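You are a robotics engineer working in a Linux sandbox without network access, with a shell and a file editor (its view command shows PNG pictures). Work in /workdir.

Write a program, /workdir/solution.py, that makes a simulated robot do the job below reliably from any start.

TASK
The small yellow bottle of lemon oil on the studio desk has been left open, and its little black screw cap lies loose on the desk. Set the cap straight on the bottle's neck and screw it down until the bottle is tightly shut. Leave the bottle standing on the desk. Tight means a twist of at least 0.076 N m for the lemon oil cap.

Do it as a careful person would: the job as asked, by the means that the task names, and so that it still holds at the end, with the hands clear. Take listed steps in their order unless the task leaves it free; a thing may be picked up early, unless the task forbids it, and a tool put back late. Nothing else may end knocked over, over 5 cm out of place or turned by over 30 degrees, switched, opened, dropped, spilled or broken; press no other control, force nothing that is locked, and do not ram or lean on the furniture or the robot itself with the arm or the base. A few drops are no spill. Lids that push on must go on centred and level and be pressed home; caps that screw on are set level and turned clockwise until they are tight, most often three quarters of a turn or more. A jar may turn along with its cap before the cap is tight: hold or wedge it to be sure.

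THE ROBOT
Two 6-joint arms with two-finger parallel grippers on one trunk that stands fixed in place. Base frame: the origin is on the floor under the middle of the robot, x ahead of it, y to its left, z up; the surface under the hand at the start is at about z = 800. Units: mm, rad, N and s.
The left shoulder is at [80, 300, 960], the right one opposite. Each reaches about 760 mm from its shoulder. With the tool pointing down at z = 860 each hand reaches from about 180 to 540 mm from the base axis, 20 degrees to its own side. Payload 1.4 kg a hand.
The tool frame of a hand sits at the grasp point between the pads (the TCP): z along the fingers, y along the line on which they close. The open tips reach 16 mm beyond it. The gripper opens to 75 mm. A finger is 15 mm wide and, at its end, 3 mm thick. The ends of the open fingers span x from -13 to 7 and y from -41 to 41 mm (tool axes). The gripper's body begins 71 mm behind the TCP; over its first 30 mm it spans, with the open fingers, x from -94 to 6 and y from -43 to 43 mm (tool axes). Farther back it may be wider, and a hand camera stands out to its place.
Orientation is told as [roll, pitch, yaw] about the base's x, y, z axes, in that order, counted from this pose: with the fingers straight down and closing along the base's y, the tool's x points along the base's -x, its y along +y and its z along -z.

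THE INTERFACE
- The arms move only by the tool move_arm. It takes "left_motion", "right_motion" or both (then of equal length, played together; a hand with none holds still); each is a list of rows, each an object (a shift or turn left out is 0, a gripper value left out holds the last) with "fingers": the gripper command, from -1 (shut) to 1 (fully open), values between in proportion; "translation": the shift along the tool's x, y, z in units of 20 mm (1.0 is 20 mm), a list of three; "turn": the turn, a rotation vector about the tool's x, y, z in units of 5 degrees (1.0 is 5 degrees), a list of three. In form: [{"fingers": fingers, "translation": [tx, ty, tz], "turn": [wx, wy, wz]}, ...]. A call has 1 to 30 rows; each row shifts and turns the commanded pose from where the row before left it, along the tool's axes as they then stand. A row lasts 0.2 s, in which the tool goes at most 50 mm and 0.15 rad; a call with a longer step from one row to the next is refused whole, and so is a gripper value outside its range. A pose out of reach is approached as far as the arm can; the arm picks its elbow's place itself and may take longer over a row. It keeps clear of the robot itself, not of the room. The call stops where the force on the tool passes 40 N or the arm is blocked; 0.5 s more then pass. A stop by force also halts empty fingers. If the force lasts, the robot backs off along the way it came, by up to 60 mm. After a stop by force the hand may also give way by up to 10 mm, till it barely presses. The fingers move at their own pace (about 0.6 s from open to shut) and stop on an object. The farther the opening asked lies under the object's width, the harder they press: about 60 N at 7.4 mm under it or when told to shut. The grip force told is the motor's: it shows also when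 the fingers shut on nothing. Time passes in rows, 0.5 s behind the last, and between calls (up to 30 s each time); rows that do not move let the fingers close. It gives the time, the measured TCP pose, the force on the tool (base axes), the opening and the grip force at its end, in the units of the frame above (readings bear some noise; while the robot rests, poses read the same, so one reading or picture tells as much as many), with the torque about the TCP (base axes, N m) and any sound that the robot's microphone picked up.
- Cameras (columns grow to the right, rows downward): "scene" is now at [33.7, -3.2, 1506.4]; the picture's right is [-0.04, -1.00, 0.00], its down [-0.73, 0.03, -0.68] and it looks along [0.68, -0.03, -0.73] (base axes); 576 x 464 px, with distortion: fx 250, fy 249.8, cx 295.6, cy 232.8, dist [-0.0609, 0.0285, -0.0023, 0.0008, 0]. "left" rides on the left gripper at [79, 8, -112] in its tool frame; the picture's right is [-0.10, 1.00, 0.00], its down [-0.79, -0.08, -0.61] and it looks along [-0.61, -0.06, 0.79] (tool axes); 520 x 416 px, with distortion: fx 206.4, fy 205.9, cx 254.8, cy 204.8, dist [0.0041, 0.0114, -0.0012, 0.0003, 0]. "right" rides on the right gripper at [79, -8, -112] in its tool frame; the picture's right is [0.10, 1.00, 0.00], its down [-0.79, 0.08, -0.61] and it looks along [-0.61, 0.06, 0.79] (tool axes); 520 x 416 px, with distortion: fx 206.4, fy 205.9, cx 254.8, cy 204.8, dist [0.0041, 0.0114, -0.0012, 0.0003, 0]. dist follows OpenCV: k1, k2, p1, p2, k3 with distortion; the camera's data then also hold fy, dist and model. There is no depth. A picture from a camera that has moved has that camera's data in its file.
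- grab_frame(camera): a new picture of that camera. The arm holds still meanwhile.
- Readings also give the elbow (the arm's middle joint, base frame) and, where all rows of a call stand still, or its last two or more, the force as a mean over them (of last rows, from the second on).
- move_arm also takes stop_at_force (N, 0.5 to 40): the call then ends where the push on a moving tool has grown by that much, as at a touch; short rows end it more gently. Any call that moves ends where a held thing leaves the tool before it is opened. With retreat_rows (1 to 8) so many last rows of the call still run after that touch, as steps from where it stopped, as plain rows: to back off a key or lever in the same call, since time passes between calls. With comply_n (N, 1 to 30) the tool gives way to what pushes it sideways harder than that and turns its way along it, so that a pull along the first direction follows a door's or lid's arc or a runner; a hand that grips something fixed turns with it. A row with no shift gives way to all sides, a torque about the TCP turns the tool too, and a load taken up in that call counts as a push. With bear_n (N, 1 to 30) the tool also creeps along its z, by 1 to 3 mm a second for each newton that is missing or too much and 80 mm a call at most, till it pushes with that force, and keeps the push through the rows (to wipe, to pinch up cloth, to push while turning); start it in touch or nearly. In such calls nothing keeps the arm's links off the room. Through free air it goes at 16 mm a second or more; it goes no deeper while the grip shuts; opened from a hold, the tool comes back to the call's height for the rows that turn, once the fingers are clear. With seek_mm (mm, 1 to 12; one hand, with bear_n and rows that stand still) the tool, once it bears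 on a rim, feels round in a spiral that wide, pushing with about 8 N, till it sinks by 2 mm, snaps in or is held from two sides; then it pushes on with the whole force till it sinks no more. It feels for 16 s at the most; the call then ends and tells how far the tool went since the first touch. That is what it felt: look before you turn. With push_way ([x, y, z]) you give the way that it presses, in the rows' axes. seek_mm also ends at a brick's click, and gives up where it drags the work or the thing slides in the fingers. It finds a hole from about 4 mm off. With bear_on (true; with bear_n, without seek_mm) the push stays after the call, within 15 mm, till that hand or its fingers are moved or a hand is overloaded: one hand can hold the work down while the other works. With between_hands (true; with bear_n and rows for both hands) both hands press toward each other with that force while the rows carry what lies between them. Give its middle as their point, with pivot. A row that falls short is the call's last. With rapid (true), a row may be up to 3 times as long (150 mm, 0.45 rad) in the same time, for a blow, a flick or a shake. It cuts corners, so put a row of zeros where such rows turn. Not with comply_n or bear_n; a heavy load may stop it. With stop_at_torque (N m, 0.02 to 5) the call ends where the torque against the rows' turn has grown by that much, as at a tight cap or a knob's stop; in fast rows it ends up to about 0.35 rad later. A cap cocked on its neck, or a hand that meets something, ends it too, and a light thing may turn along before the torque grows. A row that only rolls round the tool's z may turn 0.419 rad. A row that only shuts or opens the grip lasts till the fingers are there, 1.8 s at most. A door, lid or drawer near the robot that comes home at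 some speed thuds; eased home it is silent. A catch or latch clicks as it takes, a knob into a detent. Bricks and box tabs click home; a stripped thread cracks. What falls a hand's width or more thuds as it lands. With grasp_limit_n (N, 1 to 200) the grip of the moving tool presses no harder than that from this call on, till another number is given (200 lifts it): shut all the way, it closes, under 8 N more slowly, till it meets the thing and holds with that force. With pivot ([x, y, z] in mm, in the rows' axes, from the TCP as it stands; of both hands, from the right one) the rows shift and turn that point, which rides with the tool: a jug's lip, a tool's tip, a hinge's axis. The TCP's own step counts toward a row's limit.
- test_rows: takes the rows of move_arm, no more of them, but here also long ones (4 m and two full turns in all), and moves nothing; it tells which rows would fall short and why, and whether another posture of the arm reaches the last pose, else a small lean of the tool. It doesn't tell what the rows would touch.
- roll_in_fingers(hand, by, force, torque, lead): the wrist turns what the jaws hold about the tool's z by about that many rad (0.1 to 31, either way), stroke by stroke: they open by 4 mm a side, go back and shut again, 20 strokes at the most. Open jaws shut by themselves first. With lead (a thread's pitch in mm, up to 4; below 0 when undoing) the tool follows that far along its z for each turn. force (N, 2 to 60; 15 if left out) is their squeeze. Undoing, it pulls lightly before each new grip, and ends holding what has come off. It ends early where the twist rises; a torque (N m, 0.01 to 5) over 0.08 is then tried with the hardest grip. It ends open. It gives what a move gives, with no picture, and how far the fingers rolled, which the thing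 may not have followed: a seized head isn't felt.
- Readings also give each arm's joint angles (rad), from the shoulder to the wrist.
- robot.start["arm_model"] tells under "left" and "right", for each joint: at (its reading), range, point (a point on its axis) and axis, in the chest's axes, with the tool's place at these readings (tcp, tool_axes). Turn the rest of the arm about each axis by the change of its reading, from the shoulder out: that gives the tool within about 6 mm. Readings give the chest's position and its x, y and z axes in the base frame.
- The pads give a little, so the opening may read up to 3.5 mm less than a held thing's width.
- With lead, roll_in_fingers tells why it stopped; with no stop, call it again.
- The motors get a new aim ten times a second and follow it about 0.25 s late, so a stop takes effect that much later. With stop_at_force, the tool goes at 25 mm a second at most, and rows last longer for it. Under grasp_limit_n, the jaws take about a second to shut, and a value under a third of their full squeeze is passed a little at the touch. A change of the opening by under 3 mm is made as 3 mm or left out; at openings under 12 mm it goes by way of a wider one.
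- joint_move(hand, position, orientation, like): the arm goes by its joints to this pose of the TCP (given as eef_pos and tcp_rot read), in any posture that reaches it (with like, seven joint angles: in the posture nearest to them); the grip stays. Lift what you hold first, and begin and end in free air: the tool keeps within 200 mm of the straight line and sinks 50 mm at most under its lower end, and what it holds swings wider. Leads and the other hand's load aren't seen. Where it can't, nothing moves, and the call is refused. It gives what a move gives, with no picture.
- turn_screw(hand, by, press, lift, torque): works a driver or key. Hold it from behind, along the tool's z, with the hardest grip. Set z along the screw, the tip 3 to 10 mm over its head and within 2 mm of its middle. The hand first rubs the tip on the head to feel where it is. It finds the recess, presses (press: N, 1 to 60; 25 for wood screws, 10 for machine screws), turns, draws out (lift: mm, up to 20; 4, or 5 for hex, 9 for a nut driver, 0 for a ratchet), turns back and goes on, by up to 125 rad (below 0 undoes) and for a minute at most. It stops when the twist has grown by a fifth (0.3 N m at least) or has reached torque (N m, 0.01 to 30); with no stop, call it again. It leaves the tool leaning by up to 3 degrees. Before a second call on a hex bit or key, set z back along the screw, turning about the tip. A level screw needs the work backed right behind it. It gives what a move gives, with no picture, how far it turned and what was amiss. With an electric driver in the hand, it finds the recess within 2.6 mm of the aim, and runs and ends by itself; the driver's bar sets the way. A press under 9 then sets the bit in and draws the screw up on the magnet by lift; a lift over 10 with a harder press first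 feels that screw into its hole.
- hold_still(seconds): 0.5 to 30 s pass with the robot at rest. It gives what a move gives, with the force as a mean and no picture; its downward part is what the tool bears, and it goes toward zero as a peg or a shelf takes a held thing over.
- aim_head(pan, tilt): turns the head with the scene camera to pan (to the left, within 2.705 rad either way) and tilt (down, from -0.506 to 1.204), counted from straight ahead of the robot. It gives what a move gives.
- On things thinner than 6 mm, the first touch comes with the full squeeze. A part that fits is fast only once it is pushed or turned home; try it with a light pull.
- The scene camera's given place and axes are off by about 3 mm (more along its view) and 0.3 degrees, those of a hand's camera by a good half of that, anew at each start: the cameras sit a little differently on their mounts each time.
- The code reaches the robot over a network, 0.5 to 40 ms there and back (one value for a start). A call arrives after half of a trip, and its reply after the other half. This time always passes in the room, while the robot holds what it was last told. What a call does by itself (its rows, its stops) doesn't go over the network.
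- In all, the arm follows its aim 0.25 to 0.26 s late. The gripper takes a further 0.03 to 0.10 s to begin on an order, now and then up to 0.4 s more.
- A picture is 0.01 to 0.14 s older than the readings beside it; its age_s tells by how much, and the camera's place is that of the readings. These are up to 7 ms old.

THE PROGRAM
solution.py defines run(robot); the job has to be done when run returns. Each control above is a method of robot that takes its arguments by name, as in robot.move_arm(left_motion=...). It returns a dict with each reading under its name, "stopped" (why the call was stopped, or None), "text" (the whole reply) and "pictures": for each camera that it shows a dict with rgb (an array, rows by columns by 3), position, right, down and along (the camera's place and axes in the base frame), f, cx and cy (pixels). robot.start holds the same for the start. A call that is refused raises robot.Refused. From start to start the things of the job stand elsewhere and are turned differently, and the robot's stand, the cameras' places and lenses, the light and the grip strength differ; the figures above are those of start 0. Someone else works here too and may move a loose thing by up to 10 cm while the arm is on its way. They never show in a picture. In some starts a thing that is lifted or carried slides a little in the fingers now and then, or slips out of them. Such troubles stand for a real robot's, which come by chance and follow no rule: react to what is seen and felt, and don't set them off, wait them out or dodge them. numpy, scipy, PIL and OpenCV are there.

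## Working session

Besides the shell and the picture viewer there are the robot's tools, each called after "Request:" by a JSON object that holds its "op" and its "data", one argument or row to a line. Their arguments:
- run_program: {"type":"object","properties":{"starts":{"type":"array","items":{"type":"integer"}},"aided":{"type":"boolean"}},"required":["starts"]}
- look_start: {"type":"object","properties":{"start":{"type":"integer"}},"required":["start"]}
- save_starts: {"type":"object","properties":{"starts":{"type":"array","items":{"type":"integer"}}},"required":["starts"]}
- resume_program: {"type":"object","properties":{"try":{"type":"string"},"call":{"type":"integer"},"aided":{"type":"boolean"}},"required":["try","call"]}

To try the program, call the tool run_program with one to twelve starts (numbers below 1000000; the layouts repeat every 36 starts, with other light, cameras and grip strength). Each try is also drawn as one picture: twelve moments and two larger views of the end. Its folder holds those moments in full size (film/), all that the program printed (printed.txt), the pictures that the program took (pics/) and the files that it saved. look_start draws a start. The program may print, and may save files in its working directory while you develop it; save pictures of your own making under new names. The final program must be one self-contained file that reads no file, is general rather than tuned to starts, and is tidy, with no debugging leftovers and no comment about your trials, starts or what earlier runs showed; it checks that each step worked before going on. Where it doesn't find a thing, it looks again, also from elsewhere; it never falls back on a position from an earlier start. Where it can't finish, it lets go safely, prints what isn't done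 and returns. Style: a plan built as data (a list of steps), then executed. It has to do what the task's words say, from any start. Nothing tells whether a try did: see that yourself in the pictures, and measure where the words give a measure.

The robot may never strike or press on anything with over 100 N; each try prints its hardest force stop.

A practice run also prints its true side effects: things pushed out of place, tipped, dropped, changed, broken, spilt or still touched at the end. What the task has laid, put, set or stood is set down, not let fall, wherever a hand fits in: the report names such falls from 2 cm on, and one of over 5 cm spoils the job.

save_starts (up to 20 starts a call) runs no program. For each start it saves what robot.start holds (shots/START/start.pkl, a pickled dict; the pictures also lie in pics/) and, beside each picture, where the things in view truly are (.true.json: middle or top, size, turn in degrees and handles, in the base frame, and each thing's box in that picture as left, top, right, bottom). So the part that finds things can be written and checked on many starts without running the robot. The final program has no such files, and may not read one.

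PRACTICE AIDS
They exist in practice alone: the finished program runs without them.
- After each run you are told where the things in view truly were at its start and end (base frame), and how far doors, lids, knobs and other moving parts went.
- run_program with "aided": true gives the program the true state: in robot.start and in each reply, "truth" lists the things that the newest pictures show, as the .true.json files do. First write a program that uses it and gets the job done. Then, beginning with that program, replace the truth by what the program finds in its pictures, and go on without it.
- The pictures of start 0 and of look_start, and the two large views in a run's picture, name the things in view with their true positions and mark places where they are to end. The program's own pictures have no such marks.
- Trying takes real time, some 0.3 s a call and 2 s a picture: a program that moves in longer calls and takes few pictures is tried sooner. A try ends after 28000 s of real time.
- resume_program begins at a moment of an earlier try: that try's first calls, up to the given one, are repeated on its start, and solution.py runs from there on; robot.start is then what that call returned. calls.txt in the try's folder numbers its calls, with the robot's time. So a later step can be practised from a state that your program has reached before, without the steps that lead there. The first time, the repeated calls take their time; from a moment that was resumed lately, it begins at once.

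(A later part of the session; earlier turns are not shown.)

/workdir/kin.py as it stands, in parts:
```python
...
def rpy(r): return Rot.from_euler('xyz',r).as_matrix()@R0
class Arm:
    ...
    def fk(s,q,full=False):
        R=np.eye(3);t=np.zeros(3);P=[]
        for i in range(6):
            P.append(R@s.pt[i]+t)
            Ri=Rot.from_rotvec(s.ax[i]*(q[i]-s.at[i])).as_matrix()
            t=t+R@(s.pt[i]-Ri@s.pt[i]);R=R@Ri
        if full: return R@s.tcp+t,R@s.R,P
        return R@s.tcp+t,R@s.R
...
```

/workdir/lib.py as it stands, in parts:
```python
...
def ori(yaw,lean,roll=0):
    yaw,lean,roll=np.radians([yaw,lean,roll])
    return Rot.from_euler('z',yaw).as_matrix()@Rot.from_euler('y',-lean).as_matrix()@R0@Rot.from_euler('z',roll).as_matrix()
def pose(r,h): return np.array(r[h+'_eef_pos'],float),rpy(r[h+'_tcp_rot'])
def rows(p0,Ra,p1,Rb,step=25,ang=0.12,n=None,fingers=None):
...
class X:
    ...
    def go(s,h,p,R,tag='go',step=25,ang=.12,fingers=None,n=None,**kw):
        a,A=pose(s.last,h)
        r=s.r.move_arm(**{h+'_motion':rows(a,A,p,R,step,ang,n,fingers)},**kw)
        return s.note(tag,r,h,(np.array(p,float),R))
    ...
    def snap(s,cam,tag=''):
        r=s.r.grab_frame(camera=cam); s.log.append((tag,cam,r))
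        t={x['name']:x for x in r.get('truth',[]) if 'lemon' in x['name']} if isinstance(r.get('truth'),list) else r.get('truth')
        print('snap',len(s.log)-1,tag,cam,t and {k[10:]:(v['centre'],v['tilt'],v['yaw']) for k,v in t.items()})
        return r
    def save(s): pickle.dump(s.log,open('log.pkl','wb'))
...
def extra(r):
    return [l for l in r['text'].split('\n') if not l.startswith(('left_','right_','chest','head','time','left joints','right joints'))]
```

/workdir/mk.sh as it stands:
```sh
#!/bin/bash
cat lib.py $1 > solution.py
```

Request:
{"op": "run_program", "data": {
  "starts": [13],
  "aided": true
}}

```text
start 13: the program ran to its end; ended at 50 s after 64 calls; force stops 0; side effects: lemon oil/cap is still touched; picture: runs/008_start13/film.png
truly, at the start (base frame, mm): lemon oil bottle middle [408.0, -105.0, 852.0], turned 142.0 degrees; headphones middle [421.0, 295.0, 842.0], turned -70.0 degrees; headphone lead middle [395.0, 473.0, 808.0]; chorus pedal footswitch middle [596.0, -167.0, 847.0], slid to -0.0 (shut 0.0, open 4.0); gate pedal middle [600.0, -245.0, 820.0], turned -95.0 degrees; microphone boom middle [415.0, -405.0, 1027.0], turned to -0.0 degrees (shut -5.0, open 45.0); left control key middle [267.0, 186.0, 678.0], slid to -0.0 (shut 0.0, open 2.0); gate pedal level knob middle [635.0, -233.0, 848.0], turned to 108.0 degrees (shut 0.0, open 270.0); gate pedal depth knob middle [633.0, -263.0, 848.0], turned to 108.0 degrees (shut 0.0, open 270.0); left alt key middle [267.0, 157.0, 678.0], slid to -0.0 (shut 0.0, open 2.0); chorus pedal middle [630.0, -165.0, 820.0], turned -86.0 degrees; pick box lid middle [620.0, -85.0, 849.0], turned -78.0 degrees; preamp power switch middle [632.0, -340.0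, 911.0], turned to 38.0 degrees (shut 0.0, open 38.0); lemon oil cap middle [430.0, 40.0, 811.0], turned -90.0 degrees; pick box middle [620.0, -85.0, 823.0], turned -78.0 degrees; chorus pedal depth knob middle [665.0, -178.0, 848.0], turned to 108.0 degrees (shut 0.0, open 270.0)
truly, at the end (base frame, mm): lemon oil bottle middle [334.0, 4.0, 852.0], turned 159.0 degrees; lemon oil cap middle [334.0, 3.0, 917.0], turned -90.0 degrees; right control key middle [267.0, -46.0, 678.0], slid to -0.0 (shut 0.0, open 2.0); right alt key middle [267.0, -16.0, 678.0], slid to -0.0 (shut 0.0, open 2.0); computer keyboard middle [309.0, 20.0, 667.0], turned -90.0 degrees; space bar middle [267.0, 60.0, 678.0], slid to -0.0 (shut 0.0, open 2.0); headphones middle [421.0, 295.0, 842.0], turned -70.0 degrees; left alt key middle [267.0, 157.0, 678.0], slid to -0.0 (shut 0.0, open 2.0); pick box lid middle [620.0, -85.0, 849.0], turned -78.0 degrees; left control key middle [267.0, 186.0, 678.0], slid to -0.0 (shut 0.0, open 2.0); pick box middle [620.0, -85.0, 823.0], turned -78.0 degrees; keyboard tray middle [500.0, -62.0, 649.0], slid to 0.0 (shut 0.0, open 260.0); chorus pedal middle [630.0, -165.0, 820.0], turned -86.0 degrees; microphone boom middle [415.0, -405.0, 1027.0], turned to -0.0 degrees (shut -5.0, open 45.0); gate pedal middle [600.0, -245.0, 820.0], turned -95.0 degrees; headphones middle [729.0, 50.0, 842.0], turned -90.0 degrees
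truly, parts that move: chorus pedal footswitch slides from 0 (shut) to 4 (open) mm: -0 at the start, -0 to -0 on the way, -0 at the end; microphone boom turns from -5 (shut) to 45 (open) degrees: -0 at the start, -0 to -0 on the way, -0 at the end; left control key slides from 0 (shut) to 2 (open) mm: -0 at the start, -0 to -0 on the way, -0 at the end; gate pedal level knob turns from 0 (shut) to 270 (open) degrees: 108 at the start, 108 to 108 on the way, 108 at the end; gate pedal depth knob turns from 0 (shut) to 270 (open) degrees: 108 at the start, 108 to 108 on the way, 108 at the end; left alt key slides from 0 (shut) to 2 (open) mm: -0 at the start, -0 to -0 on the way, -0 at the end; preamp power switch turns from 0 (shut) to 38 (open) degrees: 38 at the start, 38 to 38 on the way, 38 at the end; chorus pedal depth knob turns from 0 (shut) to 270 (open) degrees: 108 at the start, 108 to 108 on the way, 108 at the end
1.4] T=[-0.04, -0.12, 0.04] w=45.0 g=0.0 stop=None pics=[]
snap 6 over left {'bottle': ([334.0, 4.0, 852.0], 0, 159.0), 'cap': ([430.0, 40.0, 811.0], 0, -90.0)}
settle[4] t=32.1 l p=[427.5  37.9 823.6] err [-0.5 -0.1  0.6] [-0.09  0.27  0.03] F=[-7.9, 4.8, -0.5] T=[-0.02, -0.03, -0.02] w=45.0 g=0.0 stop=None pics=[]
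snap 7 at left {'bottle': ([334.0, 4.0, 852.0], 0, 159.0), 'cap': ([430.0, 40.0, 811.0], 0, -90.0)}
shut t=34.1 l p=[429.1  38.  824.1] F=[3.8, -3.3, 0.8] T=[0.06, 0.03, 0.02] w=21.2 g=22.0 stop=None pics=[]
snap 8 shut left {'bottle': ([334.0, 4.0, 852.0], 0, 159.0), 'cap': ([431.0, 41.0, 811.0], 0, -90.0)}
go t=35.3 l p=[398.6  78.  862.4] err [-1.4 -2.  -7.6] [ 0.42  0.9  -0.08] F=[4.7, -3.5, -0.4] T=[-0.02, 0.02, 0.03] w=21.2 g=22.0 stop=None pics=[]
go t=36.6 l p=[360.2  82.4 937.2] err [ 0.2  2.4 -2.8] [ 0.4   0.56 -0.08] F=[-2.7, 3.3, -2.8] T=[-0.05, -0.07, -0.05] w=21.2 g=22.3 stop=None pics=[]
snap 9 up left {'bottle': ([334.0, 4.0, 852.0], 0, 159.0), 'cap': ([363.0, 85.0, 925.0], 1, -90.0)}
snap 10  right {'bottle': ([334.0, 4.0, 852.0], 0, 159.0), 'cap': ([363.0, 85.0, 925.0], 1, -90.0)}
settle[2] t=39.0 l p=[334.2   3.8 939.9] err [ 0.2 -0.2 -0.1] [-0.03  0.16  0.11] F=[-2.4, 3.2, -1.8] T=[-0.03, -0.02, 0.03] w=21.2 g=21.8 stop=None pics=[]
snap 11 above left {'bottle': ([334.0, 4.0, 852.0], 0, 159.0), 'cap': ([337.0, 7.0, 927.0], 0, -89.0)}
settle[3] t=42.0 l p=[330.8   1.3 934.1] err [-0.4  0.5 -2.8] [0.3  0.14 0.11] F=[-0.5, 1.3, -1.1] T=[0.01, -0.03, 0.03] w=21.2 g=22.2 stop=None pics=[]
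snap 12  left {'bottle': ([334.0, 4.0, 852.0], 0, 159.0), 'cap': ([334.0, 5.0, 920.0], 1, -89.0)}
settle[3] t=45.1 l p=[330.4   0.  933.3] err [-0.4 -0.3 -0.6] [ 0.03  0.05 -0.18] F=[2.7, -1.9, -0.2] T=[-0.01, -0.04, 0.01] w=21.2 g=21.6 stop=None pics=[]
snap 13  left {'bottle': ([334.0, 4.0, 852.0], 0, 159.0), 'cap': ([334.0, 4.0, 920.0], 1, -90.0)}
settle[3] t=47.4 l p=[330.1   0.1 930.7] err [-0.3  0.1 -0.2] [ 0.19  0.07 -0.07] F=[3.2, -2.6, -0.3] T=[-0.01, -0.04, -0.01] w=21.2 g=21.7 stop=None pics=[]
snap 14  left {'bottle': ([334.0, 4.0, 852.0], 0, 159.0), 'cap': ([333.0, 4.0, 917.0], 1, -90.0)}
settle[3] t=50.4 l p=[331.5   0.4 930.3] err [0.4 0.3 2.4] [-0.19 -0.08  0.11] F=[-3.9, 3.8, -0.5] T=[0.02, -0.05, 0.03] w=21.2 g=22.4 stop=None pics=[]
snap 15  left {'bottle': ([334.0, 4.0, 852.0], 0, 159.0), 'cap': ([334.0, 3.0, 917.0], 1, -90.0)}
snap 16  right {'bottle': ([334.0, 4.0, 852.0], 0, 159.0), 'cap': ([334.0, 3.0, 917.0], 1, -90.0)}
```

```bash
cd /workdir; d=$(ls -d runs/* | tail -1); head -18 $d/printed.txt | cut -c1-170;  tail -1 $d/calls.txt
```

```text
go t=2.5 r p=[ 303.2 -209.7  928.3] err [ 3.2  0.3 -1.7] [ 0.25 -0.05 -0.73] F=[7.0, 1.1, 1.9] T=[0.04, -0.02, 0.02] w=74.9 g=0.0 stop=None pics=[]
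settle[2] t=5.7 r p=[ 359.7 -131.4  854.7] err [-1.19 -0.   -0.3 ] [ 0.07 -0.12  0.24] F=[0.2, 0.3, 3.2] T=[0.03, 0.12, 0.05] w=74.9 g=0.1 stop=None pics=[]
snap 0 pre right {'bottle': ([408.0, -105.0, 852.0], 0, 142.0), 'cap': ([430.0, 40.0, 811.0], 0, -90.0)}
settle[2] t=7.8 r p=[ 413.4 -102.   839.5] err [ 0.17  0.07 -0.5 ] [-0.05 -0.05 -0.07] F=[-3.2, -1.0, 0.2] T=[0.03, 0.01, -0.05] w=74.9 g=0.1 stop=None pics=[]
shut t=10.2 r p=[ 414.2 -102.   840.2] F=[-0.4, -0.6, 0.4] T=[0.0, 0.04, -0.02] w=44.3 g=22.3 stop=None pics=[]
snap 1 shut right {'bottle': ([406.0, -101.0, 852.0], 0, 142.0), 'cap': ([430.0, 40.0, 811.0], 0, -90.0)}
settle[1] t=11.7 r p=[ 411.6 -102.5  850.9] err [-1.63 -0.43 -1.1 ] [-0.42  0.6   0.04] F=[-0.5, 0.2, -4.1] T=[0.06, -0.07, -0.05] w=44.3 g=21.8 stop=None pics=[]
snap 2 lift right {'bottle': ([404.0, -102.0, 862.0], 1, 143.0), 'cap': ([430.0, 40.0, 811.0], 0, -90.0)}
go t=14.7 r p=[343.5   6.2 859.6] err [ 4.48 -3.26  7.6 ] [ 0.45 -0.99 -0.36] F=[-3.5, -4.0, -0.1] T=[0.06, 0.01, -0.02] w=44.3 g=21.7 stop=None pics=[]
snap 3 moved right {'bottle': ([338.0, 6.0, 870.0], 1, 161.0), 'cap': ([430.0, 40.0, 811.0], 0, -90.0)}
down t=15.7 r p=[339.    2.5 850.4] err [-0.02 -6.96 20.4 ] [-1.18  0.46 -0.3 ] F=[0.9, 1.1, -2.0] T=[0.03, -0.02, 0.04] w=44.3 g=21.5 stop=stopped in row 2 (right hand):
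["stopped in row 2 (right hand): the force on the tool changed by as much as was asked; the commanded pose now lies on the row's line, as far along as the tool got"]
snap 4 down right {'bottle': ([333.0, 2.0, 861.0], 2, 161.0), 'cap': ([430.0, 40.0, 811.0], 0, -90.0)}
open t=16.7 r p=[340.9   3.6 852.4] F=[1.0, 1.5, -1.2] T=[-0.05, 0.04, -0.02] w=74.9 g=0.0 stop=None pics=[]
go t=17.8 r p=[296.  -37.3 868.8] err [3.86 5.23 3.8 ] [ 0.92 -1.07  0.  ] F=[6.6, 3.4, -1.4] T=[0.06, -0.04, 0.09] w=74.9 g=0.1 stop=None pics=[]
settle[3] t=20.7 r p=[290.2 -80.4 926.7] err [ 0.2 -0.4  1.7] [ 0.06 -0.14 -0.19] F=[-3.0, -1.5, -0.8] T=[-0.03, -0.01, -0.02] w=74.9 g=0.1 stop=None pics=[]
snap 5 obs right {'bottle': ([334.0, 4.0, 852.0], 0, 159.0), 'cap': ([430.0, 40.0, 811.0], 0, -90.0)}
go t=21.8 l p=[304.2 300.  945. ] err [-1.8  0.  -5. ] [0.   0.92 0.  ] F=[-1.0, -0.3, -2.6] T=[0.01, -0.09, -0.07] w=74.9 g=0.1 stop=None pics=[]
64 50.5 s grab_frame
```

```bash
cd /workdir; cat >> lib.py <<'E'
def tr(x,cam='left'):
    r=x.r.grab_frame(camera=cam); x.log.append(('',cam,r)); t={t['name'][10:]:t for t in r['truth'] if 'lemon' in t['name']}
    return f'#{len(x.log)-1} '+' '.join(f"{k[0]}{[int(a) for a in v['centre']]} t{v['tilt']} y{int(v['yaw'])}" for k,v in t.items())
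def brief(x,r,h='left',cam='left'):
    x.last=r;p,R=pose(r,h)
    print(f"{p} yaw{np.degrees(np.arctan2(-R[1,0],-R[0,0])):.0f} F{r[h+'_ft_force']} Tz{r[h+'_ft_torque'][2]} w{r[h+'_gripper_width']} |",tr(x,cam) if cam else '',*[e[:230] for e in extra(r)])
    return r
E
cat > e6.py <<'E'
def run(robot):
    x=X(robot);x.last=robot.hold_still(seconds=.5)
    R=ori(-35,0);p=np.array([331,.4,0])
    for k in range(12):
        a,A=pose(x.last,'left');p[2]=a[2]-2
        r=brief(x,robot.move_arm(left_motion=rows(a,A,p,R)))
        if r['left_ft_force'][2]>7: break
    for k in range(4):
        brief(x,robot.move_arm(left_motion=[{'turn':[0,0,1]}]*4,bear_n=5))
    x.snap('right')
    x.save()
E
./mk.sh e6.py
```

```text
(no output)
```

Request:
{"op": "resume_program", "data": {
  "try": "runs/008_start13",
  "call": 64,
  "aided": true
}}

```text
start 13: the program ran to its end; ended at 64 s after 34 calls; force stops 0; side effects: lemon oil/cap is still touched; picture: runs/009_start13/film.png
truly, at the start (base frame, mm): lemon oil bottle middle [408.0, -105.0, 852.0], turned 142.0 degrees; headphones middle [421.0, 295.0, 842.0], turned -70.0 degrees; headphone lead middle [395.0, 473.0, 808.0]; chorus pedal footswitch middle [596.0, -167.0, 847.0], slid to -0.0 (shut 0.0, open 4.0); gate pedal middle [600.0, -245.0, 820.0], turned -95.0 degrees; microphone boom middle [415.0, -405.0, 1027.0], turned to -0.0 degrees (shut -5.0, open 45.0); left control key middle [267.0, 186.0, 678.0], slid to -0.0 (shut 0.0, open 2.0); gate pedal level knob middle [635.0, -233.0, 848.0], turned to 108.0 degrees (shut 0.0, open 270.0); gate pedal depth knob middle [633.0, -263.0, 848.0], turned to 108.0 degrees (shut 0.0, open 270.0); left alt key middle [267.0, 157.0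, 678.0], slid to -0.0 (shut 0.0, open 2.0); chorus pedal middle [630.0, -165.0, 820.0], turned -86.0 degrees; pick box lid middle [620.0, -85.0, 849.0], turned -78.0 degrees; preamp power switch middle [632.0, -340.0, 911.0], turned to 38.0 degrees (shut 0.0, open 38.0); lemon oil cap middle [430.0, 40.0, 811.0], turned -90.0 degrees; pick box middle [620.0, -85.0, 823.0], turned -78.0 degrees; chorus pedal depth knob middle [665.0, -178.0, 848.0], turned to 108.0 degrees (shut 0.0, open 270.0)
truly, at the end (base frame, mm): lemon oil bottle middle [334.0, 5.0, 852.0], turned 160.0 degrees; lemon oil cap middle [334.0, 5.0, 900.0], turned -101.0 degrees; right alt key middle [267.0, -16.0, 678.0], slid to -0.0 (shut 0.0, open 2.0); computer keyboard middle [309.0, 20.0, 667.0], turned -90.0 degrees; right control key middle [267.0, -46.0, 678.0], slid to -0.0 (shut 0.0, open 2.0); space bar middle [267.0, 60.0, 678.0], slid to -0.0 (shut 0.0, open 2.0); left alt key middle [267.0, 157.0, 678.0], slid to -0.0 (shut 0.0, open 2.0); headphones middle [421.0, 295.0, 842.0], turned -70.0 degrees; left control key middle [267.0, 186.0, 678.0], slid to -0.0 (shut 0.0, open 2.0); pick box lid middle [620.0, -85.0, 849.0], turned -78.0 degrees; pick box middle [620.0, -85.0, 823.0], turned -78.0 degrees; keyboard tray middle [500.0, -62.0, 649.0], slid to 0.0 (shut 0.0, open 260.0); chorus pedal middle [630.0, -165.0, 820.0], turned -86.0 degrees; microphone boom middle [415.0, -405.0, 1027.0], turned to -0.0 degrees (shut -5.0, open 45.0); gate pedal middle [600.0, -245.0, 820.0], turned -95.0 degrees; headphones middle [729.0, 50.0, 842.0], turned -90.0 degrees
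truly, parts that move: chorus pedal footswitch slides from 0 (shut) to 4 (open) mm: -0 at the start, -0 to -0 on the way, -0 at the end; microphone boom turns from -5 (shut) to 45 (open) degrees: -0 at the start, -0 to -0 on the way, -0 at the end; left control key slides from 0 (shut) to 2 (open) mm: -0 at the start, -0 to -0 on the way, -0 at the end; gate pedal level knob turns from 0 (shut) to 270 (open) degrees: 108 at the start, 108 to 108 on the way, 108 at the end; gate pedal depth knob turns from 0 (shut) to 270 (open) degrees: 108 at the start, 108 to 108 on the way, 108 at the end; left alt key slides from 0 (shut) to 2 (open) mm: -0 at the start, -0 to -0 on the way, -0 at the end; preamp power switch turns from 0 (shut) to 38 (open) degrees: 38 at the start, 38 to 38 on the way, 38 at the end; chorus pedal depth knob turns from 0 (shut) to 270 (open) degrees: 108 at the start, 108 to 108 on the way, 108 at the end
[332.   -0.5 930.1] yaw-35 F[0.9, -1.2, 1.3] Tz0.01 w21.2 | #0 b[334, 4, 852] t0 y159 c[334, 3, 917] t1 y-90
[330.9   0.8 926.9] yaw-35 F[4.5, -5.0, 1.9] Tz0.01 w21.2 | #1 b[334, 4, 852] t0 y159 c[333, 4, 913] t1 y-90
[330.5   0.5 924.9] yaw-35 F[1.8, -1.6, 0.2] Tz-0.03 w21.2 | #2 b[334, 4, 852] t0 y159 c[333, 4, 911] t1 y-90
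[330.8   0.3 924. ] yaw-35 F[1.9, -1.5, 1.2] Tz0.0 w21.2 | #3 b[334, 4, 852] t0 y159 c[333, 4, 911] t1 y-90
[330.    0.1 922.3] yaw-35 F[-0.8, 3.8, 1.3] Tz-0.05 w21.2 | #4 b[334, 4, 852] t0 y159 c[333, 4, 909] t1 y-89
[331.6   0.2 918.9] yaw-35 F[2.4, -1.5, 2.4] Tz-0.01 w21.2 | #5 b[334, 4, 852] t0 y159 c[334, 4, 905] t1 y-89
[330.7   0.7 917.7] yaw-35 F[-5.9, 5.6, -1.2] Tz0.06 w21.2 | #6 b[334, 4, 852] t0 y159 c[334, 4, 904] t1 y-89
[331.7   0.3 915.9] yaw-35 F[-0.9, 0.6, 0.8] Tz-0.01 w21.2 | #7 b[334, 4, 852] t0 y159 c[334, 3, 903] t1 y-89
[331.5  -0.2 913.1] yaw-35 F[1.8, -2.1, 2.3] Tz0.02 w21.2 | #8 b[334, 4, 852] t1 y161 c[334, 4, 900] t1 y-90
[331.5   0.3 913. ] yaw-35 F[1.4, -1.8, 1.9] Tz0.05 w21.2 | #9 b[334, 4, 852] t1 y161 c[334, 4, 900] t1 y-90
[330.7  -0.  912.8] yaw-35 F[-2.0, 2.1, 2.3] Tz-0.01 w21.2 | #10 b[334, 4, 852] t1 y161 c[334, 4, 900] t1 y-90
[331.1   0.1 912.8] yaw-35 F[4.4, -3.6, 5.5] Tz-0.01 w21.2 | #11 b[334, 4, 852] t1 y161 c[334, 4, 900] t1 y-90
[331.3   0.9 912.8] yaw-46 F[4.7, -4.8, 6.2] Tz0.08 w21.2 | #12 b[335, 5, 852] t0 y160 c[334, 5, 900] t0 y-101 left hand out of reach, approached as far as the arm can: row 3 (row 3: the arm would meet the robot's body; short by 0.0 mm and 0.052 rad)
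[331.3   1.  912.7] yaw-46 F[1.7, -1.1, 6.0] Tz0.07 w21.2 | #13 b[334, 5, 852] t0 y160 c[334, 5, 900] t0 y-101 left hand out of reach, approached as far as the arm can: row 1 (row 1: the arm would meet the robot's body; short by 0.0 mm and 0.087 rad)
[331.2   1.  912.7] yaw-46 F[2.8, -1.7, 4.6] Tz0.06 w21.2 | #14 b[334, 5, 852] t0 y160 c[334, 5, 900] t0 y-101 left hand out of reach, approached as far as the arm can: row 1 (row 1: the arm would meet the robot's body; short by 0.0 mm and 0.087 rad)
[331.2   0.9 912.7] yaw-46 F[2.1, -1.7, 4.5] Tz0.06 w21.2 | #15 b[334, 5, 852] t0 y160 c[334, 5, 900] t0 y-101 left hand out of reach, approached as far as the arm can: row 1 (row 1: the arm would meet the robot's body; short by 0.0 mm and 0.087 rad)
snap 16  right {'bottle': ([334.0, 5.0, 852.0], 0, 160.0), 'cap': ([334.0, 5.0, 900.0], 0, -101.0)}
```

```bash
cd /workdir; tail -1 runs/009_start13/calls.txt; cat > e7.py <<'E'
def run(robot):
    x=X(robot);x.last=robot.hold_still(seconds=.5)
    x.go('right',[260,-140,915],ori(62,38))
    for s in range(9):
        brief(x,robot.move_arm(left_motion=[{'fingers':-.15}]+[{}]),cam=None)
        n=4 if s==0 else 8
        brief(x,robot.move_arm(left_motion=[{'turn':[0,0,-1.5]}]*n))
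        brief(x,robot.move_arm(left_motion=[{'fingers':-1}],grasp_limit_n=25),cam=None)
        r=brief(x,robot.move_arm(left_motion=[{'turn':[0,0,1]}]*12,bear_n=10,stop_at_torque=.1))
        print()
    x.snap('right')
    x.save()
E
./mk.sh e7.py
```

```text
98 64.3 s grab_frame
```

Request:
{"op": "resume_program", "data": {
  "try": "runs/009_start13",
  "call": 98,
  "aided": true
}}

```text
start 13: the program ran to its end; ended at 161 s after 57 calls; force stops 0; side effects: none; picture: runs/010_start13/film.png
truly, at the start (base frame, mm): lemon oil bottle middle [408.0, -105.0, 852.0], turned 142.0 degrees; headphones middle [421.0, 295.0, 842.0], turned -70.0 degrees; headphone lead middle [395.0, 473.0, 808.0]; chorus pedal footswitch middle [596.0, -167.0, 847.0], slid to -0.0 (shut 0.0, open 4.0); gate pedal middle [600.0, -245.0, 820.0], turned -95.0 degrees; microphone boom middle [415.0, -405.0, 1027.0], turned to -0.0 degrees (shut -5.0, open 45.0); left control key middle [267.0, 186.0, 678.0], slid to -0.0 (shut 0.0, open 2.0); gate pedal level knob middle [635.0, -233.0, 848.0], turned to 108.0 degrees (shut 0.0, open 270.0); gate pedal depth knob middle [633.0, -263.0, 848.0], turned to 108.0 degrees (shut 0.0, open 270.0); left alt key middle [267.0, 157.0, 678.0], slid to -0.0 (shut 0.0, open 2.0); chorus pedal middle [630.0, -165.0, 820.0], turned -86.0 degrees; pick box lid middle [620.0, -85.0, 849.0], turned -78.0 degrees; preamp power switch middle [632.0, -340.0, 911.0], turned to 38.0 degrees (shut 0.0, open 38.0); lemon oil cap middle [430.0, 40.0, 811.0], turned -90.0 degrees; pick box middle [620.0, -85.0, 823.0], turned -78.0 degrees; chorus pedal depth knob middle [665.0, -178.0, 848.0], turned to 108.0 degrees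 (shut 0.0, open 270.0)
truly, at the end (base frame, mm): lemon oil bottle middle [280.0, 40.0, 852.0], turned 84.0 degrees; lemon oil cap middle [280.0, 40.0, 899.0], turned -178.0 degrees; computer keyboard middle [309.0, 20.0, 667.0], turned -90.0 degrees; right alt key middle [267.0, -16.0, 678.0], slid to -0.0 (shut 0.0, open 2.0); space bar middle [267.0, 60.0, 678.0], slid to -0.0 (shut 0.0, open 2.0); right control key middle [267.0, -46.0, 678.0], slid to -0.0 (shut 0.0, open 2.0); left alt key middle [267.0, 157.0, 678.0], slid to -0.0 (shut 0.0, open 2.0); left control key middle [267.0, 186.0, 678.0], slid to -0.0 (shut 0.0, open 2.0); keyboard tray middle [500.0, -62.0, 649.0], slid to 0.0 (shut 0.0, open 260.0); headphones middle [421.0, 295.0, 842.0], turned -70.0 degrees; pick box middle [620.0, -85.0, 823.0], turned -78.0 degrees; pick box lid middle [620.0, -85.0, 849.0], turned -78.0 degrees; chorus pedal footswitch middle [596.0, -167.0, 847.0], slid to -0.0 (shut 0.0, open 4.0); gate pedal footswitch middle [566.0, -242.0, 847.0], slid to -0.0 (shut 0.0, open 4.0); microphone boom middle [415.0, -405.0, 1027.0], turned to -0.0 degrees (shut -5.0, open 45.0); chorus pedal middle [630.0, -165.0, 820.0], turned -86.0 degrees
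truly, parts that move: chorus pedal footswitch slides from 0 (shut) to 4 (open) mm: -0 at the start, -0 to -0 on the way, -0 at the end; microphone boom turns from -5 (shut) to 45 (open) degrees: -0 at the start, -0 to -0 on the way, -0 at the end; left control key slides from 0 (shut) to 2 (open) mm: -0 at the start, -0 to -0 on the way, -0 at the end; gate pedal level knob turns from 0 (shut) to 270 (open) degrees: 108 at the start, 108 to 108 on the way, 108 at the end; gate pedal depth knob turns from 0 (shut) to 270 (open) degrees: 108 at the start, 108 to 108 on the way, 108 at the end; left alt key slides from 0 (shut) to 2 (open) mm: -0 at the start, -0 to -0 on the way, -0 at the end; preamp power switch turns from 0 (shut) to 38 (open) degrees: 38 at the start, 38 to 38 on the way, 38 at the end; chorus pedal depth knob turns from 0 (shut) to 270 (open) degrees: 108 at the start, 108 to 108 on the way, 108 at the end
01 w31.3 | 
[336.1   2.  890.7] yaw-18 F[5.0, -3.7, 10.4] Tz-0.04 w31.7 | #4 b[323, 14, 852] t0 y122 c[323, 14, 899] t0 y-140
[334.3   1.9 873.5] yaw-17 F[1.0, 0.6, 1.5] Tz-0.05 w0.7 | 
[335.    0.1 817.2] yaw-76 F[0.6, 0.5, 8.2] Tz0.12 w0.7 | #5 b[303, 27, 852] t0 y124 c[303, 27, 899] t0 y-138

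[336.2   0.3 818.8] yaw-76 F[0.5, -0.3, 0.5] Tz0.01 w31.7 | 
[322.8   6.3 816.7] yaw-18 F[1.7, -2.6, 9.8] Tz-0.08 w31.7 | #6 b[299, 27, 852] t0 y122 c[299, 27, 899] t0 y-140
[324.    4.3 816.5] yaw-18 F[-2.2, 2.0, 8.5] Tz-0.04 w0.0 | 
[326.3   8.8 817. ] yaw-76 F[1.9, -3.9, 12.8] Tz0.13 w0.0 | #7 b[296, 33, 852] t0 y123 c[296, 33, 899] t0 y-139

[313.2   7.1 817.9] yaw-76 F[-3.0, -0.9, 12.5] Tz0.02 w31.7 | 
[323.9  -9.2 816.5] yaw-18 F[-4.2, 0.6, 11.3] Tz-0.04 w31.7 | #8 b[286, 37, 852] t0 y101 c[286, 37, 899] t0 y-161
[327.    1.8 816.1] yaw-17 F[1.9, -2.3, 13.4] Tz-0.03 w0.0 | 
[330.1   6.6 816.6] yaw-76 F[-0.7, 0.6, 12.5] Tz0.08 w0.0 | #9 b[286, 37, 852] t0 y101 c[286, 37, 899] t0 y-161

[330.6   7.7 819.1] yaw-76 F[0.0, 0.8, 0.8] Tz0.0 w32.0 | 
[318.5  10.6 816.4] yaw-18 F[2.1, -0.1, 11.7] Tz-0.13 w31.7 | #10 b[286, 37, 852] t0 y101 c[286, 37, 899] t0 y-161
[319.7   7.8 816.1] yaw-17 F[-3.2, 2.9, 12.6] Tz-0.06 w0.0 | 
[322.5  12.  816.9] yaw-76 F[1.7, -1.2, 12.8] Tz0.07 w0.0 | #11 b[286, 37, 852] t0 y101 c[286, 37, 899] t0 y-161

[309.1  10.5 818.1] yaw-77 F[-1.8, -2.7, 14.1] Tz0.01 w31.7 | 
[320.   -6.5 816.9] yaw-18 F[-2.6, -0.7, 11.2] Tz0.0 w31.7 | #12 b[280, 40, 852] t0 y84 c[280, 40, 899] t0 y-178
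[323.8   3.8 816.5] yaw-17 F[2.2, -1.3, 12.4] Tz0.03 w0.0 | 
[326.1   8.3 816.9] yaw-76 F[0.9, -2.1, 13.2] Tz0.05 w0.0 | #13 b[280, 40, 852] t0 y84 c[280, 40, 899] t0 y-178

[313.3   6.7 817.9] yaw-77 F[-1.5, -2.5, 15.0] Tz-0.01 w31.7 | 
[323.9  -9.8 816.9] yaw-18 F[2.5, -4.7, 12.2] Tz-0.09 w31.7 | #14 b[280, 40, 852] t0 y84 c[280, 40, 899] t0 y-178
[326.7   0.2 816.1] yaw-17 F[-0.4, 0.3, 12.2] Tz-0.05 w0.0 | 
[329.8   5.2 817. ] yaw-76 F[2.0, -2.8, 12.4] Tz0.1 w0.0 | #15 b[280, 40, 852] t0 y84 c[280, 40, 899] t0 y-178

[330.1   6.5 819.2] yaw-76 F[-1.2, 1.9, 0.3] Tz-0.05 w32.0 | 
[321.3   6.  816.4] yaw-18 F[3.9, -2.4, 12.4] Tz-0.1 w31.7 | #16 b[280, 40, 852] t0 y84 c[280, 40, 899] t0 y-178
[323.1   4.7 816.1] yaw-18 F[-1.0, 1.0, 13.0] Tz-0.07 w0.0 | 
[325.7   9.3 816.8] yaw-76 F[-1.3, 1.6, 13.8] Tz0.05 w0.0 | #17 b[280, 40, 852] t0 y84 c[280, 40, 899] t0 y-178

snap 18  right {'bottle': ([280.0, 40.0, 852.0], 0, 84.0), 'cap': ([280.0, 40.0, 899.0], 0, -178.0)}
```

```bash
cd /workdir; d=$(ls -d runs/* | tail -1); grep '#' $d/printed.txt | head -9| cut -c1-270;  tail -1 $d/calls.txt
```

```text
[329.3  -0.5 900.5] yaw-18 F[1.9, -2.2, -0.2] Tz-0.03 w32.0 | #0 b[335, 4, 852] t0 y160 c[335, 4, 899] t0 y-101
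[329.3  10.9 900.7] yaw-76 F[-4.2, 5.3, 10.0] Tz0.07 w21.2 | #1 b[333, 13, 852] t0 y103 c[333, 13, 899] t0 y-159
[331.    2.  894.1] yaw-18 F[2.2, -2.2, 10.4] Tz-0.05 w31.0 | #2 b[328, 8, 852] t0 y146 c[328, 8, 899] t0 y-116
[328.    3.8 899.3] yaw-76 F[3.2, -5.5, 14.2] Tz0.15 w22.7 | #3 b[329, 12, 852] t0 y96 c[329, 12, 899] t0 y-166
[336.1   2.  890.7] yaw-18 F[5.0, -3.7, 10.4] Tz-0.04 w31.7 | #4 b[323, 14, 852] t0 y122 c[323, 14, 899] t0 y-140
[335.    0.1 817.2] yaw-76 F[0.6, 0.5, 8.2] Tz0.12 w0.7 | #5 b[303, 27, 852] t0 y124 c[303, 27, 899] t0 y-138
[322.8   6.3 816.7] yaw-18 F[1.7, -2.6, 9.8] Tz-0.08 w31.7 | #6 b[299, 27, 852] t0 y122 c[299, 27, 899] t0 y-140
[326.3   8.8 817. ] yaw-76 F[1.9, -3.9, 12.8] Tz0.13 w0.0 | #7 b[296, 33, 852] t0 y123 c[296, 33, 899] t0 y-139
[323.9  -9.2 816.5] yaw-18 F[-4.2, 0.6, 11.3] Tz-0.04 w31.7 | #8 b[286, 37, 852] t0 y101 c[286, 37, 899] t0 y-161
155 161.3 s grab_frame
```

```bash
cd /workdir; cat >> lib.py <<'E'
class H:
    def __init__(s,x,h):
        s.x=x;s.h=h;s.cp,s.cR=pose(x.last,h);s.data=[]
    def cmd(s,way,fingers=None,step=20,ang=.1,still=0,**kw):
        rs=[]
        for p,R in way:
            rs+=rows(s.cp,s.cR,p,R,step,ang,None,fingers);s.cp,s.cR=np.array(p,float),R
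        r=s.x.last=s.x.r.move_arm(**{s.h+'_motion':rs+[{}]*still},**kw)
        s.data.append((s.cp,s.cR,{k:v for k,v in r.items() if k.startswith(s.h)}))
        return r
    def servo(s,p,R,tol=.7,n=5,lim=8):
        p=np.array(p,float);s.cmd([(p,R)])
        for i in range(n):
            a,A=pose(s.x.last,s.h)
            if np.linalg.norm(a-p)<tol: break
            s.cmd([(p+np.clip(s.cp-a,-lim,lim),R)])
        return s.x.last
E
cat > e7.py <<'E'
def run(robot):
    x=X(robot);x.last=robot.hold_still(seconds=.5)
    x.go('right',[260,-140,915],ori(62,38))
    L=H(x,'left');p=np.array([331,.4,928.])
    for z in (927,923,919,915,912): brief(x,L.servo([331,.4,z],ori(-35,0),n=1))
    p[2]=913
    brief(x,L.cmd([(p-[0,0,6],ori(-35,0))]))
    y=-35
    for s in range(9):
        for k in range(3 if s else 2):
            brief(x,L.cmd([(p-[0,0,12],ori(y-a,0)) for a in (0,5,10,15,20)],still=3));y-=20
        L.cmd([(p,ori(y,0))])
        L.cmd([(p,ori(y,0))],fingers=-.1)
        L.cmd([(p,ori(-15,0))]);y=-15
        brief(x,L.servo(p,ori(y,0),n=2))
        L.cmd([(p,ori(y,0))],fingers=-1,grasp_limit_n=25)
        p[2]-=.3
        print()
    x.snap('right')
    x.save();pickle.dump(L.data,open('data.pkl','wb'))
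E
./mk.sh e7.py
```

```text
(no output)
```

Request:
{"op": "resume_program", "data": {
  "try": "runs/008_start13",
  "call": 64,
  "aided": true
}}

```text
start 13: the program ran to its end; ended at 196 s after 144 calls; force stops 0; side effects: lemon oil/cap on the floor; lemon oil is still touched; picture: runs/011_start13/film.png
truly, at the start (base frame, mm): lemon oil bottle middle [408.0, -105.0, 852.0], turned 142.0 degrees; headphones middle [421.0, 295.0, 842.0], turned -70.0 degrees; headphone lead middle [395.0, 473.0, 808.0]; chorus pedal footswitch middle [596.0, -167.0, 847.0], slid to -0.0 (shut 0.0, open 4.0); gate pedal middle [600.0, -245.0, 820.0], turned -95.0 degrees; microphone boom middle [415.0, -405.0, 1027.0], turned to -0.0 degrees (shut -5.0, open 45.0); left control key middle [267.0, 186.0, 678.0], slid to -0.0 (shut 0.0, open 2.0); gate pedal level knob middle [635.0, -233.0, 848.0], turned to 108.0 degrees (shut 0.0, open 270.0); gate pedal depth knob middle [633.0, -263.0, 848.0], turned to 108.0 degrees (shut 0.0, open 270.0); left alt key middle [267.0, 157.0, 678.0], slid to -0.0 (shut 0.0, open 2.0); chorus pedal middle [630.0, -165.0, 820.0], turned -86.0 degrees; pick box lid middle [620.0, -85.0, 849.0], turned -78.0 degrees; preamp power switch middle [632.0, -340.0, 911.0], turned to 38.0 degrees (shut 0.0, open 38.0); lemon oil cap middle [430.0, 40.0, 811.0], turned -90.0 degrees; pick box middle [620.0, -85.0, 823.0], turned -78.0 degrees; chorus pedal depth knob middle [665.0, -178.0, 848.0], turned to 108.0 degrees (shut 0.0, open 270.0)
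truly, at the end (base frame, mm): lemon oil bottle middle [330.0, 5.0, 852.0], turned 47.0 degrees; right alt key middle [267.0, -16.0, 678.0], slid to -0.0 (shut 0.0, open 2.0); computer keyboard middle [309.0, 20.0, 667.0], turned -90.0 degrees; right control key middle [267.0, -46.0, 678.0], slid to -0.0 (shut 0.0, open 2.0); space bar middle [267.0, 60.0, 678.0], slid to -0.0 (shut 0.0, open 2.0); left alt key middle [267.0, 157.0, 678.0], slid to -0.0 (shut 0.0, open 2.0); headphones middle [421.0, 295.0, 842.0], turned -70.0 degrees; left control key middle [267.0, 186.0, 678.0], slid to -0.0 (shut 0.0, open 2.0); pick box lid middle [620.0, -85.0, 849.0], turned -78.0 degrees; keyboard tray middle [500.0, -62.0, 649.0], slid to 0.0 (shut 0.0, open 260.0); pick box middle [620.0, -85.0, 823.0], turned -78.0 degrees; chorus pedal footswitch middle [596.0, -167.0, 847.0], slid to -0.0 (shut 0.0, open 4.0); microphone boom middle [415.0, -405.0, 1027.0], turned to -0.0 degrees (shut -5.0, open 45.0); chorus pedal middle [630.0, -165.0, 820.0], turned -86.0 degrees; gate pedal middle [600.0, -245.0, 820.0], turned -95.0 degrees; chorus pedal level knob middle [663.0, -148.0, 848.0], turned to 108.0 degrees (shut 0.0, open 270.0)
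truly, parts that move: chorus pedal footswitch slides from 0 (shut) to 4 (open) mm: -0 at the start, -0 to -0 on the way, -0 at the end; microphone boom turns from -5 (shut) to 45 (open) degrees: -0 at the start, -0 to -0 on the way, -0 at the end; left control key slides from 0 (shut) to 2 (open) mm: -0 at the start, -0 to -0 on the way, -0 at the end; gate pedal level knob turns from 0 (shut) to 270 (open) degrees: 108 at the start, 108 to 108 on the way, 108 at the end; gate pedal depth knob turns from 0 (shut) to 270 (open) degrees: 108 at the start, 108 to 108 on the way, 108 at the end; left alt key slides from 0 (shut) to 2 (open) mm: -0 at the start, -0 to -0 on the way, -0 at the end; preamp power switch turns from 0 (shut) to 38 (open) degrees: 38 at the start, 38 to 38 on the way, 38 at the end; chorus pedal depth knob turns from 0 (shut) to 270 (open) degrees: 108 at the start, 108 to 108 on the way, 108 at the end
.4 909.5] yaw-34 F[-0.3, 0.5, 3.1] Tz0.08 w15.1 | #13 b[330, 6, 852] t1 y81
[327.3   5.2 909.9] yaw-54 F[-1.8, 1.3, 4.0] Tz0.07 w15.1 | #14 b[329, 9, 852] t1 y61
[330.3   6.7 910.1] yaw-74 F[3.7, -2.8, 7.2] Tz0.06 w15.1 | #15 b[333, 11, 852] t1 y41
[331.6  -0.3 913.6] yaw-15 F[0.2, 0.2, -2.0] Tz-0.01 w34.2 | #16 b[333, 7, 852] t0 y41

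[328.6   1.5 905.4] yaw-34 F[-0.7, 0.8, 3.6] Tz0.07 w15.1 | #17 b[331, 5, 852] t1 y21
[328.2   3.8 905.4] yaw-54 F[-3.5, 5.5, 0.2] Tz0.05 w15.1 | #18 b[331, 7, 852] t1 y1
[330.    5.2 906. ] yaw-74 F[3.1, -1.3, 3.3] Tz0.09 w15.1 | #19 b[332, 9, 852] t1 y-18
[331.9  -0.6 914.8] yaw-15 F[-1.6, 2.2, -1.3] Tz0.01 w33.1 | #20 b[336, 1, 852] t0 y-19

[328.6   3.1 909.3] yaw-34 F[-4.2, 4.2, 2.5] Tz0.06 w15.1 | #21 b[334, 6, 852] t0 y-38
[331.9   4.9 909.6] yaw-54 F[1.7, -0.6, 4.5] Tz0.05 w15.1 | #22 b[337, 7, 852] t0 y-57
[332.8   3.4 909.8] yaw-74 F[3.9, -4.0, 5.7] Tz0.08 w15.1 | #23 b[337, 4, 852] t0 y-77
[332.    0.4 914.1] yaw-15 F[-5.5, 5.4, -2.9] Tz-0.08 w33.1 | #24 b[335, 4, 852] t0 y-77

[327.8   1.9 907.8] yaw-34 F[-4.6, 4.2, 2.0] Tz0.09 w15.1 | #25 b[331, 5, 852] t1 y-96
[327.5   4.6 908.1] yaw-54 F[-1.3, 0.3, 3.5] Tz0.1 w15.1 | #26 b[330, 7, 852] t1 y-116
[329.4   6.7 908.6] yaw-74 F[3.0, -3.4, 5.6] Tz0.06 w15.1 | #27 b[332, 10, 852] t1 y-135
[332.1  -0.7 914. ] yaw-16 F[-5.9, 5.7, -2.7] Tz-0.06 w33.1 | #28 b[334, 5, 852] t0 y-136

[326.9   0.6 909.8] yaw-34 F[-0.4, 1.7, 2.8] Tz0.06 w15.1 | #29 b[328, 4, 852] t1 y-155
[326.5   3.6 909.7] yaw-54 F[0.7, -1.5, 6.7] Tz0.08 w15.1 | #30 b[328, 8, 852] t1 y-175
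[328.4   6.4 910.1] yaw-74 F[2.9, -2.3, 6.9] Tz0.11 w15.1 | #31 b[330, 12, 852] t1 y166
[331.7  -0.4 913.7] yaw-16 F[-3.3, 2.8, -3.6] Tz-0.03 w34.2 | #32 b[334, 7, 852] t0 y165

[327.    2.4 905.9] yaw-35 F[-3.1, 3.7, 2.5] Tz0.09 w15.5 | #33 b[330, 6, 852] t1 y146
[327.3   4.3 906.2] yaw-54 F[-0.8, 2.4, 3.1] Tz0.1 w15.5 | #34 b[330, 8, 852] t1 y126
[329.5   6.2 906.8] yaw-75 F[2.9, -3.6, 4.7] Tz0.04 w15.5 | #35 b[332, 10, 852] t1 y106
[332.3   0.8 912. ] yaw-15 F[-2.9, 2.4, -2.0] Tz0.02 w33.5 | #36 b[332, 7, 852] t0 y106

[327.3   2.3 905.4] yaw-35 F[-3.0, 3.4, 1.9] Tz0.06 w15.1 | #37 b[328, 8, 852] t1 y87
[327.9   4.1 905.6] yaw-54 F[-0.6, 1.5, 2.3] Tz0.07 w15.1 | #38 b[329, 10, 852] t1 y67
[329.1   5.7 906.1] yaw-74 F[1.6, -3.4, 5.6] Tz0.06 w15.1 | #39 b[331, 12, 852] t1 y48
[331.9  -0.2 912.2] yaw-16 F[-2.8, 2.0, -2.3] Tz0.01 w34.2 | #40 b[332, 10, 852] t0 y47

snap 41  right {'bottle': ([330.0, 5.0, 852.0], 1, 47.0)}
```

```bash
cd /workdir; d=$(ls -d runs/* | tail -1); grep '#' $d/printed.txt | head -16| cut -c1-270;  tail -1 $d/calls.txt
```

```text
[332.   -0.5 928.4] yaw-35 F[4.3, -4.8, 4.0] Tz-0.02 w21.2 | #0 b[334, 4, 852] t0 y159 c[334, 3, 915] t1 y-90
[331.7  -0.5 928.1] yaw-35 F[4.9, -4.8, 7.3] Tz-0.01 w21.2 | #1 b[334, 4, 852] t0 y159 c[334, 3, 915] t1 y-90
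[331.5  -0.5 927.9] yaw-35 F[4.5, -4.1, 10.4] Tz0.03 w21.2 | #2 b[334, 4, 852] t0 y159 c[334, 3, 915] t1 y-90
[331.7  -0.  927.7] yaw-35 F[3.9, -4.1, 10.7] Tz0.02 w21.2 | #3 b[334, 4, 852] t0 y159 c[334, 3, 915] t2 y-90
[331.2  -0.3 927.5] yaw-35 F[4.9, -5.3, 12.1] Tz0.01 w21.2 | #4 b[334, 4, 852] t0 y159 c[334, 3, 915] t2 y-90
[331.1  -0.3 927.7] yaw-35 F[2.4, -2.0, 9.4] Tz-0.01 w21.2 | #5 b[334, 4, 852] t0 y159 c[334, 3, 915] t2 y-90
[328.2   1.1 927.2] yaw-54 F[-0.1, 0.4, 10.5] Tz0.06 w21.2 | #6 b[334, 4, 852] t0 y158 c[331, 5, 915] t1 y-109
[327.9   3.9 927.5] yaw-74 F[1.1, -2.5, 11.9] Tz0.09 w21.2 | #7 b[334, 4, 852] t0 y158 c[330, 7, 915] t1 y-128
[332.7  -0.5 914.5] yaw-15 F[-1.9, 0.7, -1.1] Tz0.03 w34.2 | #8 b[334, 4, 852] t0 y158
[327.8   1.  907.7] yaw-34 F[-2.6, 2.5, 2.4] Tz0.07 w15.1 | #9 b[331, 4, 852] t1 y140
[327.7   3.4 908. ] yaw-54 F[-2.9, 3.0, 2.8] Tz0.06 w15.1 | #10 b[330, 6, 852] t1 y120
[329.7   5.  908.3] yaw-74 F[1.7, -2.1, 4.0] Tz0.04 w15.1 | #11 b[332, 9, 852] t1 y100
[330.7   1.8 912.1] yaw-15 F[-4.5, 3.3, -3.3] Tz-0.01 w34.2 | #12 b[334, 4, 852] t0 y100
[327.6   2.4 909.5] yaw-34 F[-0.3, 0.5, 3.1] Tz0.08 w15.1 | #13 b[330, 6, 852] t1 y81
[327.3   5.2 909.9] yaw-54 F[-1.8, 1.3, 4.0] Tz0.07 w15.1 | #14 b[329, 9, 852] t1 y61
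[330.3   6.7 910.1] yaw-74 F[3.7, -2.8, 7.2] Tz0.06 w15.1 | #15 b[333, 11, 852] t1 y41
208 196.4 s grab_frame
```

```bash
cd /workdir; cat > kp.py <<'E'
from kin import *
np.set_printoptions(precision=3,suppress=True,linewidth=150)
s=pickle.load(open('shots/13/start.pkl','rb'));A=Arm(s,'left')
D=pickle.load(open('runs/011_start13/data.pkl','rb'))
def jac(q):
    p,R=A.fk(q);J=[]
    for i in range(6):
        d=np.zeros(6);d[i]=1e-5;a,B=A.fk(q+d);J.append(np.r_[(a-p)/1e3,Rot.from_matrix(B@R.T).as_rotvec()]/1e-5)
    return np.array(J).T
T=[];Q=[];E=[]
for cp,cR,r in D:
    q=np.array(r['left_joint angles'])[A.idx];J=jac(q);p=np.array(r['left_eef_pos']);R=rpy(r['left_tcp_rot'])
    E.append(A.fk(q)[0]-p)
    Q.append(np.linalg.solve(J,np.r_[(p-cp)/1e3,Rot.from_matrix(R@cR.T).as_rotvec()]));T.append(J.T@np.r_[r['left_ft_force'],r['left_ft_torque']])
T=np.array(T);Q=np.array(Q);print('fk err',np.mean(E,0),np.std(E,0))
for i in range(6):
    k=np.polyfit(Q[:,i],T[:,i],1);print(i,k,'res',np.std(T[:,i]-np.polyval(k,Q[:,i])),'dq range',np.percentile(Q[:,i],[2,25,50,75,98]))
print(J)
E
python3 kp.py
```

```text
fk err [ 0.044 -0.08   0.061] [0.26  0.222 0.289]
0 [26.647 -0.036] res 0.2351627967194931 dq range [-0.008 -0.004 -0.     0.004  0.006]
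1 [52.242 -0.588] res 1.0959056875748705 dq range [-0.039 -0.01   0.002  0.016  0.023]
2 [89.172  0.223] res 1.188690327523518 dq range [-0.041 -0.01  -0.005  0.004  0.018]
3 [-1.764  0.141] res 1.171465615379086 dq range [-0.011 -0.002  0.002  0.025  0.048]
4 [7.52  0.041] res 0.09871005246144048 dq range [-0.013 -0.003 -0.002  0.     0.008]
5 [2.753 0.027] res 0.09479607255260049 dq range [-0.011 -0.005  0.001  0.007  0.014]
[[-0.301 -0.038 -0.179 -0.17   0.117 -0.012]
 [-0.27   0.038  0.179  0.17   0.118 -0.042]
 [-0.    -0.384 -0.212  0.04  -0.022 -0.   ]
 [ 0.     0.707  0.707  0.707  0.707  0.006]
 [ 0.     0.707  0.707  0.707 -0.707 -0.006]
 [-1.    -0.    -0.    -0.    -0.008  1.   ]]
```

```bash
cd /workdir; cat >> lib.py <<'E'
import builtins
_f=open('log.txt','w')
def print(*a,**k): builtins.print(*a,**k,file=_f,flush=True)
E
cat > e7.py <<'E'
def run(robot):
    x=X(robot);x.last=robot.hold_still(seconds=.5)
    x.go('right',[260,-140,915],ori(62,38))
    L=H(x,'left');L.cp[2]-=7;p=np.array([331,.4,913.])
    y=-46
    for s in range(8):
        for k in range(3 if s else 1):
            r=brief(x,L.cmd([(p-[0,0,20],ori(y-a,0)) for a in (0,5,10,15,20)],still=3));y-=20
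        L.cmd([(p,ori(y,0))])
        L.cmd([(p,ori(y,0))],fingers=-.0)
        L.cmd([(p,ori(-15,0))]);y=-15
        brief(x,L.servo(p,ori(y,0),n=2))
        r=L.cmd([(p,ori(y,0))],fingers=-1,grasp_limit_n=30)
        if not 19<r['left_gripper_width']<23: break
        p[2]-=.3
    x.snap('right')
    x.save();pickle.dump(L.data,open('data.pkl','wb'))
E
./mk.sh e7.py
cat > last.sh <<'E'
#!/bin/bash
d=$(ls -d /workdir/runs/* | tail -1); echo $d; cut -c1-${1:-200} $d/log.txt; tail -1 $d/calls.txt
E
chmod +x last.sh
```

```text
(no output)
```

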